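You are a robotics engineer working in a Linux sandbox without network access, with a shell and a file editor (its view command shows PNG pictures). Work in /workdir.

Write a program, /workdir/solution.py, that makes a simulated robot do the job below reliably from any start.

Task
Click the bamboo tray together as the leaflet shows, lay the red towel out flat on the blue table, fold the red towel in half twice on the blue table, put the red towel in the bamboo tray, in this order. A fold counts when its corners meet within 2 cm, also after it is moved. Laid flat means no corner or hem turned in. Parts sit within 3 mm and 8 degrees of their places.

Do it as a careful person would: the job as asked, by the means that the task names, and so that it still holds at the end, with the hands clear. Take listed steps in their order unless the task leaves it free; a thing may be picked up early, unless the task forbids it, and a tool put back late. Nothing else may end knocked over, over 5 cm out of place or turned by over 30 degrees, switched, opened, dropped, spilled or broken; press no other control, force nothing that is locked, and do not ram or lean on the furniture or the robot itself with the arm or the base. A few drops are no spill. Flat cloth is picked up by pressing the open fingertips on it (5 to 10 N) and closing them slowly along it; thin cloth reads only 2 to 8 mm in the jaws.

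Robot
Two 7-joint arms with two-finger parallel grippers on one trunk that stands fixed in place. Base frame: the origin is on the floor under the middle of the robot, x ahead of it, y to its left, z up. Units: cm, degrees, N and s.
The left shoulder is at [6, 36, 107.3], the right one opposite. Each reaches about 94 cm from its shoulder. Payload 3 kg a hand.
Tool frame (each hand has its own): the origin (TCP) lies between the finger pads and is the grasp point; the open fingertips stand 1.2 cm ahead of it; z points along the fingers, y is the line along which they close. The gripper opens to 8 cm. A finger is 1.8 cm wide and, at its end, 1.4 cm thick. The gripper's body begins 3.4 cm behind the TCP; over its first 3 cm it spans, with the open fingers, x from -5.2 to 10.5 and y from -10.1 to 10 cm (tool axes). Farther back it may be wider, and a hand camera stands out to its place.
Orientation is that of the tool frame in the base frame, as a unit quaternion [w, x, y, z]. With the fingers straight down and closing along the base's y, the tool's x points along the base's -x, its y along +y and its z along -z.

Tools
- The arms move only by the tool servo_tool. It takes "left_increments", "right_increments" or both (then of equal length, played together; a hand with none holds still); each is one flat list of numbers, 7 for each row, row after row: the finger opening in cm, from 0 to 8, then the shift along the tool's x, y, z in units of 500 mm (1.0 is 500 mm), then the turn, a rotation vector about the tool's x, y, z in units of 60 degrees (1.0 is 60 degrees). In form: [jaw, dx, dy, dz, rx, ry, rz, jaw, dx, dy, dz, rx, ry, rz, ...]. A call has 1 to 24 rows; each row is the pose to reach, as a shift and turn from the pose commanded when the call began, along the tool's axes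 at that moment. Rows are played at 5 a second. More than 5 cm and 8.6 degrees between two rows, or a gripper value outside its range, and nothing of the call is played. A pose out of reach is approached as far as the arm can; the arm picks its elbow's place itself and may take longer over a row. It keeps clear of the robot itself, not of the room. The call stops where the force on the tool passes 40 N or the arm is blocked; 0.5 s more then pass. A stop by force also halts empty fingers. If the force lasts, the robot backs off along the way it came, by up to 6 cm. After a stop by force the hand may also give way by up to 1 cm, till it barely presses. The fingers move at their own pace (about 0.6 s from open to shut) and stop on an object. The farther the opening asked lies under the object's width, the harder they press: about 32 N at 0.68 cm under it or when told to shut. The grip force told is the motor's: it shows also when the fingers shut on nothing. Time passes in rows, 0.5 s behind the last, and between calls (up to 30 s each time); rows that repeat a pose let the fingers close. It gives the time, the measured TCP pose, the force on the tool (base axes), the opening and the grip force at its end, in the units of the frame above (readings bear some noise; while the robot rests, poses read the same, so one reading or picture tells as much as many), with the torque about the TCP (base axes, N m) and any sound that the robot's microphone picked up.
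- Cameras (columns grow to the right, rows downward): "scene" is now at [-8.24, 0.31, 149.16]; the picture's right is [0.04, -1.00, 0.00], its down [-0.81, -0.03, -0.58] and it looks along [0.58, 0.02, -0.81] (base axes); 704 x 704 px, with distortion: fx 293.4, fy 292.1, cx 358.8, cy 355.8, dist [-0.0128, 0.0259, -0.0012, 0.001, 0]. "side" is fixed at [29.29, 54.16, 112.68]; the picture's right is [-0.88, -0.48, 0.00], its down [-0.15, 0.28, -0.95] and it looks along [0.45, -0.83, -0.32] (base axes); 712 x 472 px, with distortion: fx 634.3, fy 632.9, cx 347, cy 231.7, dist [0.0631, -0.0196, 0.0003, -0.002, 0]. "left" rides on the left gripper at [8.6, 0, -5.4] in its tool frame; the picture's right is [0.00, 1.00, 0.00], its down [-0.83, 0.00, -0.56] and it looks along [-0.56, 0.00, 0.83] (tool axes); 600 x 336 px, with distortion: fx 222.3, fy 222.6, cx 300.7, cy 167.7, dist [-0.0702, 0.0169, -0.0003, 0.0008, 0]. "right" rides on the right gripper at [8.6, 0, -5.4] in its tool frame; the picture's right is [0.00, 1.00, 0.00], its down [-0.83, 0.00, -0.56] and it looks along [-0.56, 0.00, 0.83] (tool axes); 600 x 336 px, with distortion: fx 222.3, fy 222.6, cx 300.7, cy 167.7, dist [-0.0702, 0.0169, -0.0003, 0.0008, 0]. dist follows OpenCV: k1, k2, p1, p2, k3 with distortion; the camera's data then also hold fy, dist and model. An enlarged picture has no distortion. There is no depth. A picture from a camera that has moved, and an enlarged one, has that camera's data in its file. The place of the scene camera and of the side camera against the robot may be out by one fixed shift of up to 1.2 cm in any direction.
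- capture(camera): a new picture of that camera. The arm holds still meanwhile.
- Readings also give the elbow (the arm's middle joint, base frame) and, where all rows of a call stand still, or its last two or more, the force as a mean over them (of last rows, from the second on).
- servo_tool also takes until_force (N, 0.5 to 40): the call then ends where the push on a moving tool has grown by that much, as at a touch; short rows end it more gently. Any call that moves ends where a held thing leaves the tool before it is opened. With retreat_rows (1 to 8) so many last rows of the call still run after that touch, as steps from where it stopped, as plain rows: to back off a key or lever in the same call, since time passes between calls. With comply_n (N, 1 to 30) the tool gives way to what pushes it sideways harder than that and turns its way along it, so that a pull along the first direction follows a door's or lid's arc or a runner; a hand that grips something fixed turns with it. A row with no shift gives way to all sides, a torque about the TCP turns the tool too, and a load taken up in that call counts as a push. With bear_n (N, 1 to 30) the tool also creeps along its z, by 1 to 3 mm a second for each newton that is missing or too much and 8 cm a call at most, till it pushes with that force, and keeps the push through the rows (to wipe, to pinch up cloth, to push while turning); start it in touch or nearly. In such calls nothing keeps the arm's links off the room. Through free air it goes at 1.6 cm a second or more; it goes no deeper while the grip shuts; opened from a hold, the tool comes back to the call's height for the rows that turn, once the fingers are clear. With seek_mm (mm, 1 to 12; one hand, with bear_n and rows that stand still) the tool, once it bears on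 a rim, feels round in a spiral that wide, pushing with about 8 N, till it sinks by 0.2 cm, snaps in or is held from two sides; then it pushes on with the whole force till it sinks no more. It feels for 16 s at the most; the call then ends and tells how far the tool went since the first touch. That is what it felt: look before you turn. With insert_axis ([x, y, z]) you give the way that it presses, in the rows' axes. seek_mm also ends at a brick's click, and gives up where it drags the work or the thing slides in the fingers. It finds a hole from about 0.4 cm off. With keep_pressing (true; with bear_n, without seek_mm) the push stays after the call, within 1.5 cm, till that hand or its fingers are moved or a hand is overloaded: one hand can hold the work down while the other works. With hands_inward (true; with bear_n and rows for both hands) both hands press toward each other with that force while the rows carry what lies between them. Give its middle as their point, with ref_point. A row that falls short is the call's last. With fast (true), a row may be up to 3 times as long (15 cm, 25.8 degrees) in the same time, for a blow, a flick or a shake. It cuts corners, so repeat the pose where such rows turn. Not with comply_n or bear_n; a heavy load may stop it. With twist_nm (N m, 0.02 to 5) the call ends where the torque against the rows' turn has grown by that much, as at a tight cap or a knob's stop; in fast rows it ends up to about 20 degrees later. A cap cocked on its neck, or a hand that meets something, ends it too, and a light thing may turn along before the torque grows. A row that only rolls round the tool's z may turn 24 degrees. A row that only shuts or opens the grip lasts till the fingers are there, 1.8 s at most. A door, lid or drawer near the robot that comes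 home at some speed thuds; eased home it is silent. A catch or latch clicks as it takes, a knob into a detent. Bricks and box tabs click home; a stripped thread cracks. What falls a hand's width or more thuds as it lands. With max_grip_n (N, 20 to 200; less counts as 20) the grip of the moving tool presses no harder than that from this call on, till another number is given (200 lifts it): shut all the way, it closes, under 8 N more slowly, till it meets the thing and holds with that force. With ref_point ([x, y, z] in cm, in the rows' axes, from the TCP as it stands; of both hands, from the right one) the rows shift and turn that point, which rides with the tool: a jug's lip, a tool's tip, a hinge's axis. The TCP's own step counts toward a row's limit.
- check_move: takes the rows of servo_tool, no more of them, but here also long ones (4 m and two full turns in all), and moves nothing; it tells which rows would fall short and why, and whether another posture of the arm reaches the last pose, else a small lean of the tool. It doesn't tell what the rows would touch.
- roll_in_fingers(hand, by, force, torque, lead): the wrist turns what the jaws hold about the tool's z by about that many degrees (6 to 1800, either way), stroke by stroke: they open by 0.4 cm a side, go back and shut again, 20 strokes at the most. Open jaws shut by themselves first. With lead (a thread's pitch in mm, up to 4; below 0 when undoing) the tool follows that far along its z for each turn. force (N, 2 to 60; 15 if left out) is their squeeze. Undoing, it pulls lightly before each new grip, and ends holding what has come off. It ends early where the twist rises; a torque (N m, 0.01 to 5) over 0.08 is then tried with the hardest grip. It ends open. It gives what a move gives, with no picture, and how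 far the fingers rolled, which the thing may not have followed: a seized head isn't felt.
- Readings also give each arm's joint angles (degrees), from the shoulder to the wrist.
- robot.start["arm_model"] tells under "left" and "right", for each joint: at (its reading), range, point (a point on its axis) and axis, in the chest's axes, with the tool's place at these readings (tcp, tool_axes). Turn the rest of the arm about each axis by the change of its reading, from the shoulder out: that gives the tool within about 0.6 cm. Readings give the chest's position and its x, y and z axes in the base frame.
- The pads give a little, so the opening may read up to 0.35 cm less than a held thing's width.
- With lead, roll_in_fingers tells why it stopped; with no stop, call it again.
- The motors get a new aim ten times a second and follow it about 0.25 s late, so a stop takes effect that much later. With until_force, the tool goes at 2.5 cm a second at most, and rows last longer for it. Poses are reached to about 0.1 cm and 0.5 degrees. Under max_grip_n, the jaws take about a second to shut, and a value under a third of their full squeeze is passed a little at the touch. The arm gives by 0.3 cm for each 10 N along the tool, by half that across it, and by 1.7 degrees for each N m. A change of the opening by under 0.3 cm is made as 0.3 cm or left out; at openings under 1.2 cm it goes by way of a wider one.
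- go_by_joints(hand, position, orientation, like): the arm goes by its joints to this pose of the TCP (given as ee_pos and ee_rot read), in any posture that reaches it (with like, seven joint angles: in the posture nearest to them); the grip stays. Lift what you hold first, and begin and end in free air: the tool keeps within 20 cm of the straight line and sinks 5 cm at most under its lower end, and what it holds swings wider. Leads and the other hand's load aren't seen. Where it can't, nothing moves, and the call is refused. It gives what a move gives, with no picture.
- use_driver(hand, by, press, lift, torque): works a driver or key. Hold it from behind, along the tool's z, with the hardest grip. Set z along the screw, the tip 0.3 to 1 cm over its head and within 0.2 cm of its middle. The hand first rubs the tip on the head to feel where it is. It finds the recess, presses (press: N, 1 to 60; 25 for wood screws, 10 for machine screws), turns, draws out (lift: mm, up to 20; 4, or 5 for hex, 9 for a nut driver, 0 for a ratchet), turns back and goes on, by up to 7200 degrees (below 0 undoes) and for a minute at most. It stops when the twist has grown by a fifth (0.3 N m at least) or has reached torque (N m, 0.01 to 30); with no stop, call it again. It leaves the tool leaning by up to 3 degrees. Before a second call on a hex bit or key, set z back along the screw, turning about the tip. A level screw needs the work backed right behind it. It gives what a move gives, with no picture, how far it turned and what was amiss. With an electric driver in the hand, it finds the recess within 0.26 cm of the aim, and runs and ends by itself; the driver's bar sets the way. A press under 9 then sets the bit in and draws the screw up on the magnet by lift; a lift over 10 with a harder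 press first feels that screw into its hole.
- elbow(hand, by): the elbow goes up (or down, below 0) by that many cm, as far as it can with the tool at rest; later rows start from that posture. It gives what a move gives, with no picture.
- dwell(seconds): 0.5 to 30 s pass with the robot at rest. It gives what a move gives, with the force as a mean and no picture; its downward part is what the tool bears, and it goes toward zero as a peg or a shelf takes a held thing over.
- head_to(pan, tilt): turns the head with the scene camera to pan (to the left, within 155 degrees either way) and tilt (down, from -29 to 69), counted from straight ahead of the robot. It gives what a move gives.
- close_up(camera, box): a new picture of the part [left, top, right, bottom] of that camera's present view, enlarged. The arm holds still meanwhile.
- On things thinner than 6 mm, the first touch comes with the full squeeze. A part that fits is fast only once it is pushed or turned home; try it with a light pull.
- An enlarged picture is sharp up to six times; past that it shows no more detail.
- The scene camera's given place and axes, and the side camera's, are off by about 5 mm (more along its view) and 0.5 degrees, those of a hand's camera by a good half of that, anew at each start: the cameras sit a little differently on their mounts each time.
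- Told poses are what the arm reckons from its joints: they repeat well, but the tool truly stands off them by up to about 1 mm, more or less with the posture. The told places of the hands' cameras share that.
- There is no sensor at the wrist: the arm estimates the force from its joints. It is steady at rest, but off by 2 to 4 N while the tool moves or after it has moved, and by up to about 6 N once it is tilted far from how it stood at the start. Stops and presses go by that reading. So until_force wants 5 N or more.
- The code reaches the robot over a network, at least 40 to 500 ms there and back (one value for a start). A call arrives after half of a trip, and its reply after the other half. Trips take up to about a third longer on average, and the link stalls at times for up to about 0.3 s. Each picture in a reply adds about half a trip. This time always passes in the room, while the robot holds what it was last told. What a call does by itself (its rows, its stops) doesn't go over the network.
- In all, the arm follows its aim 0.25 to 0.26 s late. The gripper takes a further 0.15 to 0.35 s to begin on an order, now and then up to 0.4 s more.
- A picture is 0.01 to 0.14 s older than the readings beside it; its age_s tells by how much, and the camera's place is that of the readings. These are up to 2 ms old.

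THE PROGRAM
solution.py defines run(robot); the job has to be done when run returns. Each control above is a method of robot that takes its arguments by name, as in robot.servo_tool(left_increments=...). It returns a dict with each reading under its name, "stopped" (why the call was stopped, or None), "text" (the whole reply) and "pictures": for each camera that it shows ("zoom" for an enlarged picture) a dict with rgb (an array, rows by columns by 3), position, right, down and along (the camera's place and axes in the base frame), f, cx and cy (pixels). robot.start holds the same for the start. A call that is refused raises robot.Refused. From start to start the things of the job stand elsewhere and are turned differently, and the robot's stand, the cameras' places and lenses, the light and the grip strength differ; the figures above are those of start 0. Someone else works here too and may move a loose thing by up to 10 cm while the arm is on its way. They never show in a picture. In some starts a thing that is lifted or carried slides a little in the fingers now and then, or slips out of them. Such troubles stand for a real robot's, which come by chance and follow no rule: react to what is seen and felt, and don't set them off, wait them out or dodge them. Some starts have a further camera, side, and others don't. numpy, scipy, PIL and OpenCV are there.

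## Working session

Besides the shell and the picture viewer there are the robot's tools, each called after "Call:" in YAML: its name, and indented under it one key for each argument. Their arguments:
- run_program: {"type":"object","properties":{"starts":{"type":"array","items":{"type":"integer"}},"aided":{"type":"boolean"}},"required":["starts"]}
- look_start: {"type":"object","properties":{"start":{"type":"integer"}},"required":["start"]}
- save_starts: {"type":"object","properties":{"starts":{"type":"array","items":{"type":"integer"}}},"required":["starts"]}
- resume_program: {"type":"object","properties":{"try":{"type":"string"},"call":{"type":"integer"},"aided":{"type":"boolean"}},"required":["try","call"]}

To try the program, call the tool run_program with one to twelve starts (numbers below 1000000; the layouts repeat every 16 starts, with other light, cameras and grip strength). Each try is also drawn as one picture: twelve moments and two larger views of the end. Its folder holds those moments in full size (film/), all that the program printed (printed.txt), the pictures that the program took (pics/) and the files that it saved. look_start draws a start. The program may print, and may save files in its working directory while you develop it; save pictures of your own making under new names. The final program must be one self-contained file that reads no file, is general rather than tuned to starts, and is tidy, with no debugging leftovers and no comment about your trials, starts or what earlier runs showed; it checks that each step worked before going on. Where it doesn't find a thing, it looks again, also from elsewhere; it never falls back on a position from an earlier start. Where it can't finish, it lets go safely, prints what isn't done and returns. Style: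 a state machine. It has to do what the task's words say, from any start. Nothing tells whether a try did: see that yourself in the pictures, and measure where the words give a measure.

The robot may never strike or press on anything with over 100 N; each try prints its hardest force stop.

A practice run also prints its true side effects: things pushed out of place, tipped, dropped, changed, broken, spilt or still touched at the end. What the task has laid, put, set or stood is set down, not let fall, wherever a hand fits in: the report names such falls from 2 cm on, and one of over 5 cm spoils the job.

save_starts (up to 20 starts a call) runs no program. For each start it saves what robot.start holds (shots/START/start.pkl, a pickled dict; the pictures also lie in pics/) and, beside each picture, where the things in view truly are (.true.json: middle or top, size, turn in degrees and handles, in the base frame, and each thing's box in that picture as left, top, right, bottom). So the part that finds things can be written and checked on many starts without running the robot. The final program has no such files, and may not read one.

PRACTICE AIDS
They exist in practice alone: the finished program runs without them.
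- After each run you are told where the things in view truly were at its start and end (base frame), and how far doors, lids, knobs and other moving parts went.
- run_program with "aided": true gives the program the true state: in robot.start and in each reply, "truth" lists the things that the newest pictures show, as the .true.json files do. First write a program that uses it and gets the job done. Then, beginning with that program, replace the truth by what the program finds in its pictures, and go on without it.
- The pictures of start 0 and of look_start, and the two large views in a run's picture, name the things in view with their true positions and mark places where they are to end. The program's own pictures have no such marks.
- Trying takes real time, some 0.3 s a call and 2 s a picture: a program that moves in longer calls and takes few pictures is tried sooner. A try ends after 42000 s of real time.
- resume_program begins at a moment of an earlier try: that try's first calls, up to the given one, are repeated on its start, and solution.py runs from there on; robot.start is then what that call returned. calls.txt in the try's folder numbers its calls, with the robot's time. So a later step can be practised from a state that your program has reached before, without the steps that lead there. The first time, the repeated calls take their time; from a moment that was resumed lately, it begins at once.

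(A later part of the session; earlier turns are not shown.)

Call:
run_program:
  starts: [244,246,247,249,250,251,253,255,241,243,248,242]
  aided: true

```text
start 244: the program ran to its end; ended at 838 s after 406 calls; force stops 0; side effects: none; picture: runs/024_start244/film.png
truly, at the start (base frame, cm): bamboo tray middle [60.1, -40.2, 75.7], turned 30.0 degrees; back board middle [67.3, -5.2, 76.6], turned -83.0 degrees; name block middle [72.2, -3.1, 76.1], turned -103.0 degrees; black side rail middle [46.3, -0.2, 74.8], turned -93.0 degrees; black side rail middle [57.2, -9.5, 74.8], turned 180.0 degrees; red towel middle [59.0, 20.0, 75.9], its own corners [[49.7, 30.1, 76.2], [51.1, 10.4, 74.1], [70.0, 12.7, 74.5], [70.1, 26.8, 74.1]], 23% lying open; blue table top [71.5, 0.0, 74.0], turned -90.0 degrees; bamboo tray top [60.1, -40.2, 74.6], turned 30.0 degrees
truly, at the end (base frame, cm): bamboo tray middle [49.8, -27.7, 75.7], turned 0.0 degrees; back board middle [49.9, -12.3, 77.2], turned 180.0 degrees; name block middle [49.8, -43.1, 76.7], turned -180.0 degrees; black side rail middle [38.1, -27.6, 78.2], turned 0.0 degrees; black side rail middle [61.5, -27.7, 78.2], turned 0.0 degrees; red towel middle [42.5, 5.1, 74.5], its own corners [[33.8, 17.6, 73.4], [35.5, 17.3, 74.8], [34.8, 16.5, 74.5], [33.9, 17.2, 74.3]], 27% lying open; blue table top [71.5, 0.0, 74.0], turned -90.0 degrees; bamboo tray top [49.8, -27.7, 74.6], turned 0.0 degrees
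insert: the board has not gone down into its slot
stand_up: what the hand held has slipped out of it
align: what the hand held has slipped out of it
spread: what the hand held has slipped out of it
spread: the hands do not get through with the towel

start 246: the program ran to its end; ended at 725 s after 357 calls; force stops 0; side effects: none; picture: runs/024_start246/film.png
truly, at the start (base frame, cm): bamboo tray middle [71.5, -47.8, 75.7], turned 87.0 degrees; back board middle [75.6, -14.5, 76.6], turned -64.0 degrees; name block middle [59.4, -23.1, 76.1], turned -168.0 degrees; black side rail middle [68.0, 1.6, 74.8], turned -95.0 degrees; black side rail middle [59.7, -13.1, 74.8], turned 65.0 degrees; red towel middle [64.0, 15.1, 75.9], its own corners [[54.6, 25.2, 76.2], [56.1, 5.4, 74.1], [75.0, 7.8, 74.5], [75.1, 21.8, 74.1]], 23% lying open; blue table top [76.5, -5.0, 74.0], turned -90.0 degrees; bamboo tray top [71.5, -47.8, 74.6], turned 87.0 degrees; leaflet middle [92.9, 1.9, 87.3], turned -83.0 degrees
truly, at the end (base frame, cm): bamboo tray middle [54.7, -25.2, 75.7], turned 0.0 degrees; back board middle [54.8, -9.8, 77.2], turned 179.0 degrees; name block middle [54.6, -40.6, 76.7], turned -180.0 degrees; black side rail middle [43.0, -25.1, 78.2], turned 0.0 degrees; black side rail middle [66.4, -25.3, 78.2], turned 179.0 degrees; red towel middle [54.8, -25.4, 75.1], its own corners [[44.9, -14.3, 75.4], [48.5, -12.8, 75.0], [47.5, -13.2, 75.6], [46.5, -13.2, 74.7]], 28% lying open; blue table top [76.5, -5.0, 74.0], turned -90.0 degrees; bamboo tray top [54.7, -25.2, 74.6], turned 0.0 degrees

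start 247: the program ran to its end; ended at 729 s after 317 calls; force stops 3, the hardest at 73 N; side effects: none; picture: runs/024_start247/film.png
truly, at the start (base frame, cm): bamboo tray middle [56.5, -39.9, 75.7], turned 6.0 degrees; back board middle [71.9, -5.4, 76.6], turned -70.0 degrees; name block middle [62.8, -3.0, 76.1], turned 10.0 degrees; black side rail middle [57.9, -12.3, 74.8], turned -43.0 degrees; black side rail middle [48.9, 0.1, 74.8], turned -88.0 degrees; red towel middle [59.0, 15.1, 75.9], its own corners [[49.6, 25.2, 76.2], [51.1, 5.4, 74.1], [70.0, 7.7, 74.5], [70.1, 21.8, 74.1]], 23% lying open; blue table top [71.5, -5.0, 74.0], turned -90.0 degrees; bamboo tray top [56.5, -39.9, 74.6], turned 6.0 degrees
truly, at the end (base frame, cm): bamboo tray middle [50.0, -50.8, 75.7], turned 1.0 degrees; back board middle [49.8, -35.4, 77.2], turned -180.0 degrees; name block middle [50.2, -66.2, 76.7], turned 1.0 degrees; black side rail middle [61.7, -50.6, 78.2], turned -179.0 degrees; black side rail middle [38.3, -51.0, 78.2], turned -179.0 degrees; red towel middle [55.7, 9.5, 74.2], its own corners [[37.8, -15.5, 74.1], [71.8, -15.5, 74.1], [72.6, 32.6, 76.0], [41.1, 30.5, 77.1]], 99% lying open; blue table top [71.5, -5.0, 74.0], turned -90.0 degrees; bamboo tray top [50.0, -50.8, 74.6], turned 1.0 degrees
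spread: the hands do not get through with the towel

start 249: the program ran to its end; ended at 655 s after 352 calls; force stops 4, the hardest at 54 N; side effects: red towel on the floor; picture: runs/024_start249/film.png
truly, at the start (base frame, cm): bamboo tray middle [68.0, -25.5, 75.7], turned -90.0 degrees; back board middle [76.1, 1.4, 76.6], turned -78.0 degrees; name block middle [71.3, -9.1, 76.1], turned -176.0 degrees; black side rail middle [64.1, 10.3, 74.8], turned 99.0 degrees; black side rail middle [51.6, -5.8, 75.7], turned -83.0 degrees; red towel middle [64.0, 25.0, 75.9], its own corners [[54.7, 35.1, 76.2], [56.1, 15.4, 74.1], [75.0, 17.7, 74.5], [75.1, 31.8, 74.1]], 23% lying open; blue table top [76.5, 5.0, 74.0], turned -90.0 degrees; bamboo tray top [68.0, -25.5, 74.6], turned -90.0 degrees; leaflet middle [91.2, 11.1, 87.3], turned -93.0 degrees
truly, at the end (base frame, cm): bamboo tray middle [53.7, -42.0, 75.7], turned -1.0 degrees; back board middle [53.9, -26.6, 77.2], turned 0.0 degrees; name block middle [53.5, -57.4, 76.7], turned -1.0 degrees; black side rail middle [65.4, -42.2, 78.2], turned 0.0 degrees; black side rail middle [42.0, -41.9, 78.2], turned -1.0 degrees; red towel middle [24.6, 15.4, 2.7], its own corners [[22.2, 23.5, 0.1], [16.8, 20.7, 0.6], [24.6, 12.8, 0.1], [39.1, 10.8, 0.1]], 22% lying open; blue table top [76.5, 5.0, 74.0], turned -90.0 degrees; bamboo tray top [53.7, -42.0, 74.6], turned -1.0 degrees
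spread: the hands do not get through with the towel
spread: the towel has slipped out of the fingers
spread: the towel does not come up in the fingers
spread: the towel does not come up in the fingers
judge_towel: the towel is not in sight
judge_towel: the towel is not in sight
judge_towel: the towel is not in sight
judge_towel: the towel is not in sight
judge_towel: the towel is not in sight
Not done: lay the towel flat, fold it, fold it again, put it in the tray.

start 250: the program ran to its end; ended at 674 s after 311 calls; force stops 0; side effects: none; picture: runs/024_start250/film.png
truly, at the start (base frame, cm): bamboo tray middle [61.8, -47.8, 75.7], turned 172.0 degrees; back board middle [72.8, -8.7, 76.6], turned -81.0 degrees; name block middle [80.6, -15.4, 76.1], turned 27.0 degrees; black side rail middle [53.4, -20.7, 74.8], turned -115.0 degrees; black side rail middle [58.3, -5.4, 74.8], turned 95.0 degrees; red towel middle [64.0, 10.0, 75.9], its own corners [[54.7, 20.1, 76.2], [56.1, 0.4, 74.1], [75.0, 2.7, 74.5], [75.1, 16.8, 74.1]], 23% lying open; blue table top [76.5, -10.0, 74.0], turned -90.0 degrees; bamboo tray top [61.8, -47.8, 74.6], turned 172.0 degrees
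truly, at the end (base frame, cm): bamboo tray middle [54.9, -47.4, 75.7], turned -180.0 degrees; back board middle [54.9, -62.8, 77.2], turned -179.0 degrees; name block middle [54.9, -32.0, 76.7], turned 0.0 degrees; black side rail middle [43.2, -47.5, 78.2], turned 180.0 degrees; black side rail middle [66.6, -47.4, 78.2], turned 0.0 degrees; red towel middle [60.1, 16.6, 74.3], its own corners [[77.8, -4.6, 74.1], [43.9, -7.8, 74.1], [42.6, 35.1, 74.1], [71.9, 31.4, 74.8]], 88% lying open; blue table top [76.5, -10.0, 74.0], turned -90.0 degrees; bamboo tray top [54.9, -47.4, 74.6], turned -180.0 degrees
spread: the hands do not get through with the towel
Not done: lay the towel flat, fold it, fold it again, put it in the tray.

start 251: the program ran to its end; ended at 726 s after 332 calls; force stops 0; side effects: none; picture: runs/024_start251/film.png
truly, at the start (base frame, cm): bamboo tray middle [62.7, -31.3, 75.7], turned 179.0 degrees; back board middle [76.5, 0.2, 76.6], turned -80.0 degrees; name block middle [84.3, -12.3, 76.1], turned 156.0 degrees; black side rail middle [63.3, -7.7, 74.8], turned -103.0 degrees; black side rail middle [58.7, 2.6, 74.8], turned -69.0 degrees; red towel middle [64.0, 20.0, 75.9], its own corners [[54.7, 30.1, 76.2], [56.1, 10.4, 74.1], [75.0, 12.7, 74.5], [75.1, 26.8, 74.1]], 23% lying open; blue table top [76.5, 0.0, 74.0], turned -90.0 degrees; bamboo tray top [62.7, -31.3, 74.6], turned 179.0 degrees
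truly, at the end (base frame, cm): bamboo tray middle [55.0, -46.8, 75.7], turned 179.0 degrees; back board middle [54.9, -62.2, 77.2], turned 180.0 degrees; name block middle [55.3, -31.4, 76.7], turned 178.0 degrees; black side rail middle [43.3, -46.7, 78.2], turned 179.0 degrees; black side rail middle [66.7, -47.0, 78.2], turned 179.0 degrees; red towel middle [52.9, 11.8, 74.6], its own corners [[75.4, 26.9, 74.1], [69.9, -7.4, 74.2], [50.1, -3.7, 74.3], [43.2, 28.6, 74.8]], 63% lying open; blue table top [76.5, 0.0, 74.0], turned -90.0 degrees; bamboo tray top [55.0, -46.8, 74.6], turned 179.0 degrees
spread: the towel has slipped out of the fingers

start 253: the program ran to its end; ended at 702 s after 343 calls; force stops 0; side effects: red towel is still touched; picture: runs/024_start253/film.png
truly, at the start (base frame, cm): bamboo tray middle [68.3, -33.5, 75.7], turned -17.0 degrees; back board middle [77.5, -0.6, 76.6], turned -86.0 degrees; name block middle [74.1, 3.6, 76.1], turned 92.0 degrees; black side rail middle [56.3, 10.6, 74.8], turned -84.0 degrees; black side rail middle [56.9, -6.3, 74.8], turned -111.0 degrees; red towel middle [64.0, 25.1, 75.9], its own corners [[54.6, 35.2, 76.2], [56.1, 15.4, 74.1], [75.0, 17.8, 74.5], [75.1, 31.8, 74.1]], 23% lying open; blue table top [76.5, 5.0, 74.0], turned -90.0 degrees; bamboo tray top [68.3, -33.5, 74.6], turned -17.0 degrees; leaflet middle [90.5, 8.6, 87.3], turned -91.0 degrees
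truly, at the end (base frame, cm): bamboo tray middle [54.7, -41.9, 75.7], turned 0.0 degrees; back board middle [54.7, -26.4, 77.2], turned 1.0 degrees; name block middle [54.8, -57.2, 76.7], turned 1.0 degrees; black side rail middle [66.4, -41.8, 78.2], turned -180.0 degrees; black side rail middle [43.0, -41.9, 78.2], turned 180.0 degrees; red towel middle [53.5, -3.7, 75.6], its own corners [[58.4, -3.7, 74.3], [48.3, -2.6, 74.1], [49.1, -14.5, 77.7], [52.4, 14.3, 77.1]], 23% lying open; blue table top [76.5, 5.0, 74.0], turned -90.0 degrees; bamboo tray top [54.7, -41.9, 74.6], turned 0.0 degrees; leaflet middle [91.2, 8.7, 87.3], turned -90.0 degrees
spread: the towel has slipped out of the fingers
spread: the towel has slipped out of the fingers
spread: the towel does not come up in the fingers

start 255: the program ran to its end; ended at 735 s after 330 calls; force stops 0; side effects: none; picture: runs/024_start255/film.png
truly, at the start (base frame, cm): bamboo tray middle [67.3, -50.4, 75.7], turned -105.0 degrees; back board middle [76.5, -15.4, 76.6], turned -115.0 degrees; name block middle [62.4, -28.2, 76.1], turned 123.0 degrees; black side rail middle [52.8, -10.1, 74.8], turned 79.0 degrees; black side rail middle [48.9, -25.7, 74.8], turned 131.0 degrees; red towel middle [64.0, 5.1, 75.9], its own corners [[54.6, 15.2, 76.2], [56.1, -4.6, 74.1], [75.0, -2.3, 74.5], [75.1, 11.8, 74.1]], 23% lying open; blue table top [76.5, -15.0, 74.0], turned -90.0 degrees; bamboo tray top [67.3, -50.4, 74.6], turned -105.0 degrees
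truly, at the end (base frame, cm): bamboo tray middle [54.7, -47.4, 75.7], turned -179.0 degrees; back board middle [55.0, -62.8, 77.2], turned -179.0 degrees; name block middle [54.5, -32.0, 76.7], turned -180.0 degrees; black side rail middle [66.4, -47.2, 78.2], turned -179.0 degrees; black side rail middle [43.0, -47.6, 78.2], turned -179.0 degrees; red towel middle [61.3, 11.1, 74.3], its own corners [[44.5, 36.2, 74.2], [75.8, 31.8, 74.1], [76.6, -2.3, 74.1], [44.9, -12.4, 74.1]], 90% lying open; blue table top [76.5, -15.0, 74.0], turned -90.0 degrees; bamboo tray top [54.7, -47.4, 74.6], turned -179.0 degrees; leaflet middle [97.0, -10.8, 87.3], turned -89.0 degrees

start 241: the program ran to its end; ended at 536 s after 274 calls; force stops 0; side effects: none; picture: runs/024_start241/film.png
truly, at the start (base frame, cm): bamboo tray middle [58.2, -40.4, 75.7], turned 73.0 degrees; back board middle [66.3, -9.3, 76.7], turned -92.0 degrees; name block middle [56.6, -13.0, 76.1], turned -89.0 degrees; black side rail middle [74.2, -6.9, 74.8], turned 10.0 degrees; black side rail middle [40.4, -14.1, 75.7], turned -119.0 degrees; red towel middle [53.7, 18.5, 74.1], its own corners [[31.8, -3.6, 74.1], [66.9, -8.9, 74.1], [75.2, 39.6, 74.1], [40.2, 45.7, 74.1]], 100% lying open; blue table top [66.5, -5.0, 74.0], turned -90.0 degrees; bamboo tray top [58.2, -40.4, 74.6], turned 73.0 degrees
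truly, at the end (base frame, cm): bamboo tray middle [44.9, -33.7, 75.7], turned 0.0 degrees; back board middle [44.8, -18.3, 77.2], turned 180.0 degrees; name block middle [45.0, -49.1, 76.7], turned -179.0 degrees; black side rail middle [33.2, -33.8, 78.2], turned 180.0 degrees; black side rail middle [56.6, -33.7, 78.2], turned -180.0 degrees; red towel middle [43.4, -33.5, 75.1], its own corners [[34.9, -23.1, 75.0], [34.5, -22.1, 74.9], [34.0, -22.1, 74.7], [35.4, -22.0, 75.1]], 26% lying open; blue table top [66.5, -5.0, 74.0], turned -90.0 degrees; bamboo tray top [44.9, -33.7, 74.6], turned 0.0 degrees
stow: the hands do not get through with the towel
clear_table: the tray is not where it was
clear_table: the tray is not where it was
clear_table: the tray is not where it was
clear_table: the tray is not where it was
clear_table: the tray is not where it was
clear_table: the tray is not where it was
clear_table: the tray is not where it was
clear_table: the tray is not where it was
Not done: put it in the tray.

start 243: the program ran to its end; ended at 573 s after 308 calls; force stops 0; side effects: none; picture: runs/024_start243/film.png
truly, at the start (base frame, cm): bamboo tray middle [64.5, -40.5, 75.7], turned 79.0 degrees; back board middle [78.5, -9.9, 76.6], turned -61.0 degrees; name block middle [50.6, -4.5, 76.2], turned -173.0 degrees; black side rail middle [69.9, 1.7, 74.8], turned 92.0 degrees; black side rail middle [58.4, -17.8, 74.8], turned -100.0 degrees; red towel middle [64.2, 21.8, 74.2], its own corners [[52.9, -6.9, 74.1], [86.9, 1.2, 74.4], [75.5, 49.8, 74.1], [41.0, 41.4, 74.1]], 100% lying open; blue table top [76.5, -5.0, 74.0], turned -90.0 degrees; bamboo tray top [64.5, -40.5, 74.6], turned 79.0 degrees
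truly, at the end (base frame, cm): bamboo tray middle [54.9, -25.8, 75.7], turned -1.0 degrees; back board middle [55.1, -10.4, 77.2], turned 179.0 degrees; name block middle [54.7, -41.2, 76.7], turned -180.0 degrees; black side rail middle [66.6, -26.0, 78.2], turned -1.0 degrees; black side rail middle [43.2, -25.7, 78.2], turned -1.0 degrees; red towel middle [54.4, -25.8, 75.1], its own corners [[46.9, -13.9, 75.0], [46.0, -13.8, 74.8], [45.9, -13.8, 74.7], [47.9, -13.6, 75.3]], 27% lying open; blue table top [76.5, -5.0, 74.0], turned -90.0 degrees; bamboo tray top [54.9, -25.8, 74.6], turned -1.0 degrees
pick: the fingers do not get down round the rail

start 248: the program ran to its end; ended at 801 s after 380 calls; force stops 0; side effects: none; picture: runs/024_start248/film.png
truly, at the start (base frame, cm): bamboo tray middle [63.9, -48.0, 75.7], turned -11.0 degrees; back board middle [70.4, -19.0, 76.6], turned -84.0 degrees; name block middle [79.3, -24.4, 76.1], turned 34.0 degrees; black side rail middle [43.3, -19.8, 74.8], turned 38.0 degrees; black side rail middle [61.4, -16.3, 74.8], turned 142.0 degrees; red towel middle [60.0, 10.5, 74.1], its own corners [[48.7, -18.4, 74.1], [82.8, -10.2, 74.1], [71.3, 38.5, 74.1], [36.9, 30.1, 74.1]], 100% lying open; blue table top [71.5, -15.0, 74.0], turned -90.0 degrees; bamboo tray top [63.9, -48.0, 74.6], turned -11.0 degrees
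truly, at the end (base frame, cm): bamboo tray middle [49.9, -51.0, 75.7], turned 0.0 degrees; back board middle [49.9, -35.6, 77.2], turned 0.0 degrees; name block middle [49.9, -66.4, 76.7], turned 1.0 degrees; black side rail middle [38.2, -51.1, 78.2], turned 0.0 degrees; black side rail middle [61.6, -51.0, 78.2], turned 0.0 degrees; red towel middle [55.8, 12.1, 74.2], its own corners [[38.5, -12.6, 74.1], [72.9, -11.3, 75.1], [72.2, 30.5, 74.1], [42.1, 31.3, 74.9]], 91% lying open; blue table top [71.5, -15.0, 74.0], turned -90.0 degrees; bamboo tray top [49.9, -51.0, 74.6], turned 0.0 degrees
stand_up: the left hand has missed the rail
spread: the hands do not get through with the towel
spread: the towel does not come up in the fingers

start 242: the program ran to its end; ended at 476 s after 235 calls; force stops 0; side effects: none; picture: runs/024_start242/film.png
truly, at the start (base frame, cm): bamboo tray middle [66.9, -37.5, 75.7], turned 35.0 degrees; back board middle [64.8, -7.1, 76.6], turned -109.0 degrees; name block middle [71.9, -3.6, 76.2], turned -118.0 degrees; black side rail middle [50.4, -4.5, 74.8], turned 86.0 degrees; black side rail middle [49.9, -11.4, 74.8], turned 86.0 degrees; red towel middle [63.8, 24.8, 74.1], its own corners [[45.8, -0.7, 74.1], [81.2, -0.6, 74.1], [81.4, 49.2, 74.1], [45.9, 49.3, 74.1]], 100% lying open; blue table top [76.5, 0.0, 74.0], turned -90.0 degrees; bamboo tray top [66.9, -37.5, 74.6], turned 35.0 degrees
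truly, at the end (base frame, cm): bamboo tray middle [55.0, -25.9, 75.7], turned -1.0 degrees; back board middle [55.2, -10.4, 77.2], turned 179.0 degrees; name block middle [54.9, -41.3, 76.7], turned 180.0 degrees; black side rail middle [66.7, -26.0, 78.2], turned -1.0 degrees; black side rail middle [43.3, -25.7, 78.2], turned -1.0 degrees; red towel middle [54.3, -25.7, 75.1], its own corners [[46.3, -14.3, 75.0], [45.5, -14.0, 74.9], [45.2, -14.0, 74.7], [47.6, -13.9, 75.2]], 27% lying open; blue table top [76.5, 0.0, 74.0], turned -90.0 degrees; bamboo tray top [55.0, -25.9, 74.6], turned -1.0 degrees
```

```bash
cd /workdir/dev; cat sumc.py; wc -l ../src/*; python3 sumc.py 024 241 242 243 244
```

```text
"""sumc.py run [starts]: one line per cloth step"""
import sys,glob,re
for d in sorted(glob.glob(f'/workdir/runs/{sys.argv[1]}_start*'),key=lambda d:int(d.split('start')[1])%16):
    s=d.split('start')[1]
    if sys.argv[2:] and s not in sys.argv[2:]: continue
    L=open(d+'/log.txt').read(); A,_,C=L.partition('CLOTH begins')
    print('#####',s,'L%d'%(int(s)%16),*re.findall('variant (.*)',A),'asm',A[-9:].strip(),'slips',A.count('slipped'),'troubles',A.count('TROUBLE'),end='\n  ')
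    for l in C.split('\n'):
        l=l[7:].strip()
        if l.startswith('towel'): m=re.match(r'towel (\d+) (\S+) \[(.*?)\]',l); print(f'<{m[1]}:{m[2]}',*['%.0f'%float(x) for x in m[3].split()],end='> ')
        elif l.startswith('seen') and 'GAPS' in l: g=[x for x in eval(l.split('GAPS')[1]) if x<8]; print('g%.1f'%max(g),end=' ')
        elif l.startswith('hold'): print('side',re.search(r'side (\d)',l)[1],end=' ')
        elif l.startswith('stretched'): print('span',l.split()[1][:4],end=' ')
        elif l.startswith('hem'): print('hem',l.split('[')[1].split(']')[0],end=' ')
        elif l.startswith('pinch'): print('p'+'/'.join(re.findall(r'\), ([\d.]+)\)',l)),end=' ')
        elif l.startswith('clamped'): print('c'+'/'.join(re.findall(r'\(([\d.]+), array',l)),end=' ')
        elif l.startswith('=='): n=l.split()[1]; print(('\n  ' if n in('spread','fold','recover') else '')+n.upper(),end=' ')
        elif l.startswith(('TROUBLE','CAPPED','gave','Traceback')): print(l[:70],end=' ')
        elif l.startswith('FINAL'): print('FINAL',l.split('GAPS')[-1][-40:],end=' ')
        elif l.startswith('END'): print('END',l.split()[2][:4],end='')
    print()
    95 ../src/a_geo.py
   108 ../src/b_shapes.py
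   214 ../src/c_view.py
   147 ../src/d_find.py
   187 ../src/e_arms.py
    39 ../src/f_eyes.py
   141 ../src/g_place.py
   380 ../src/h_assembly.py
   538 ../src/i_towel.py
    61 ../src/z_job.py
  1910 total
##### 241 L1 2.60 asm 0
 259.2 slips 0 troubles 0
  <34:1.03 50 35 49 35> 
  FOLD p0.24/0.44 <37:0.52 25 35 24 35> g2.2 DRAW_TO_EDGE <38:0.50 25 33 24 33> g1.9 FOLD_AGAIN c0.34/0.34 <42:0.27 24 18 25 18> g1.6 DRAW_TO_EDGE <43:0.26 25 18 26 16> g1.6 STOW <47:0.26 25 19 25 16> g1.6 STOW c0.54/0.48 TROUBLE the hands do not get through with the towel 
  RECOVER CLEAR_TABLE TROUBLE the tray is not where it was 
  RECOVER CLEAR_TABLE TROUBLE the tray is not where it was 
  RECOVER CLEAR_TABLE TROUBLE the tray is not where it was 
  RECOVER CLEAR_TABLE TROUBLE the tray is not where it was 
  RECOVER CLEAR_TABLE TROUBLE the tray is not where it was 
  RECOVER CLEAR_TABLE TROUBLE the tray is not where it was 
  RECOVER CLEAR_TABLE TROUBLE the tray is not where it was 
  RECOVER CLEAR_TABLE TROUBLE the tray is not where it was 
  RECOVER CLEAR_TABLE END 2723
##### 242 L2 1.60 asm 0
 302.0 slips 0 troubles 0
  <34:1.03 50 36 50 35> 
  FOLD p0.25/0.47 <37:0.52 25 36 25 34> g0.8 DRAW_TO_EDGE <38:0.50 25 34 25 33> g1.0 FOLD_AGAIN c0.33/0.3 <42:0.28 24 19 25 19> g1.3 DRAW_TO_EDGE <43:0.27 24 19 25 17> g1.3 STOW <47:0.27 24 19 24 17> g1.3 STOW c0.55/0.53 CHECK_STOWED <51:0.28 24 20 24 20> g2.5 FINAL  [0.9, 1.2, 0.4, 1.4, 2.1, 2.5] END 2559
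##### 243 L3 2.60 asm 0
 360.1 slips 0 troubles 1
  <51:0.93 49 35 44 35> 
  SPREAD side 0 p0.24/0.24 span 39.6 hem 24.5 <54:1.00 48 35 49 35> SMOOTH <55:1.00 48 35 49 35> 
  FOLD p0.24/0.24 <58:0.51 24 36 24 35> g0.5 DRAW_TO_EDGE <59:0.49 24 35 25 33> g0.8 FOLD_AGAIN c0.31/0.31 <63:0.28 24 19 25 19> g1.3 DRAW_TO_EDGE <64:0.27 24 19 25 17> g1.3 STOW <68:0.27 23 19 25 18> g1.3 STOW c0.48/0.48 CHECK_STOWED <72:0.28 25 20 24 20> g2.1 FINAL  [0.9, 1.0, 0.1, 1.1, 2.0, 2.1] END 3278
##### 244 L4 1.60 asm 0
 434.8 slips 2 troubles 3
  <45:0.23 20 20 18 16> 
  SPREAD side 1 TROUBLE what the hand held has slipped out of it 
  RECOVER CLEAR_TABLE <48:0.26 19 17 15 21> 
  SPREAD side 0 p0.58 p0.2 span 33.4 hem  <52:0.61 35 28 34 35> 
  SPREAD side 2 p0.26/0.61 span 24.6 hem 2.5 <55:0.66 32 34 35 32> 
  SPREAD side 1 p0.26/0.43 TROUBLE the hands do not get through with the towel 
  RECOVER CLEAR_TABLE <57:0.65 33 32 35 33> 
  SPREAD side 1 p0.2 p0.26 span 42.2 hem 18. <60:0.84 47 31 49 28> 
  SPREAD side 2 p0.29/0.26 span 39.3 <62:1.01 49 34 49 34> 
  FOLD p0.23/0.0 p0.23 <65:0.52 25 36 25 34> g1.3 DRAW_TO_EDGE <66:0.52 25 37 25 34> g1.4 FOLD_AGAIN c0.29/0.29 <70:0.28 25 18 24 18> g2.0 DRAW_TO_EDGE <71:0.26 24 17 24 17> g2.2 STOW <75:0.26 24 18 24 17> g2.2 STOW CAPPED END 5039
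```

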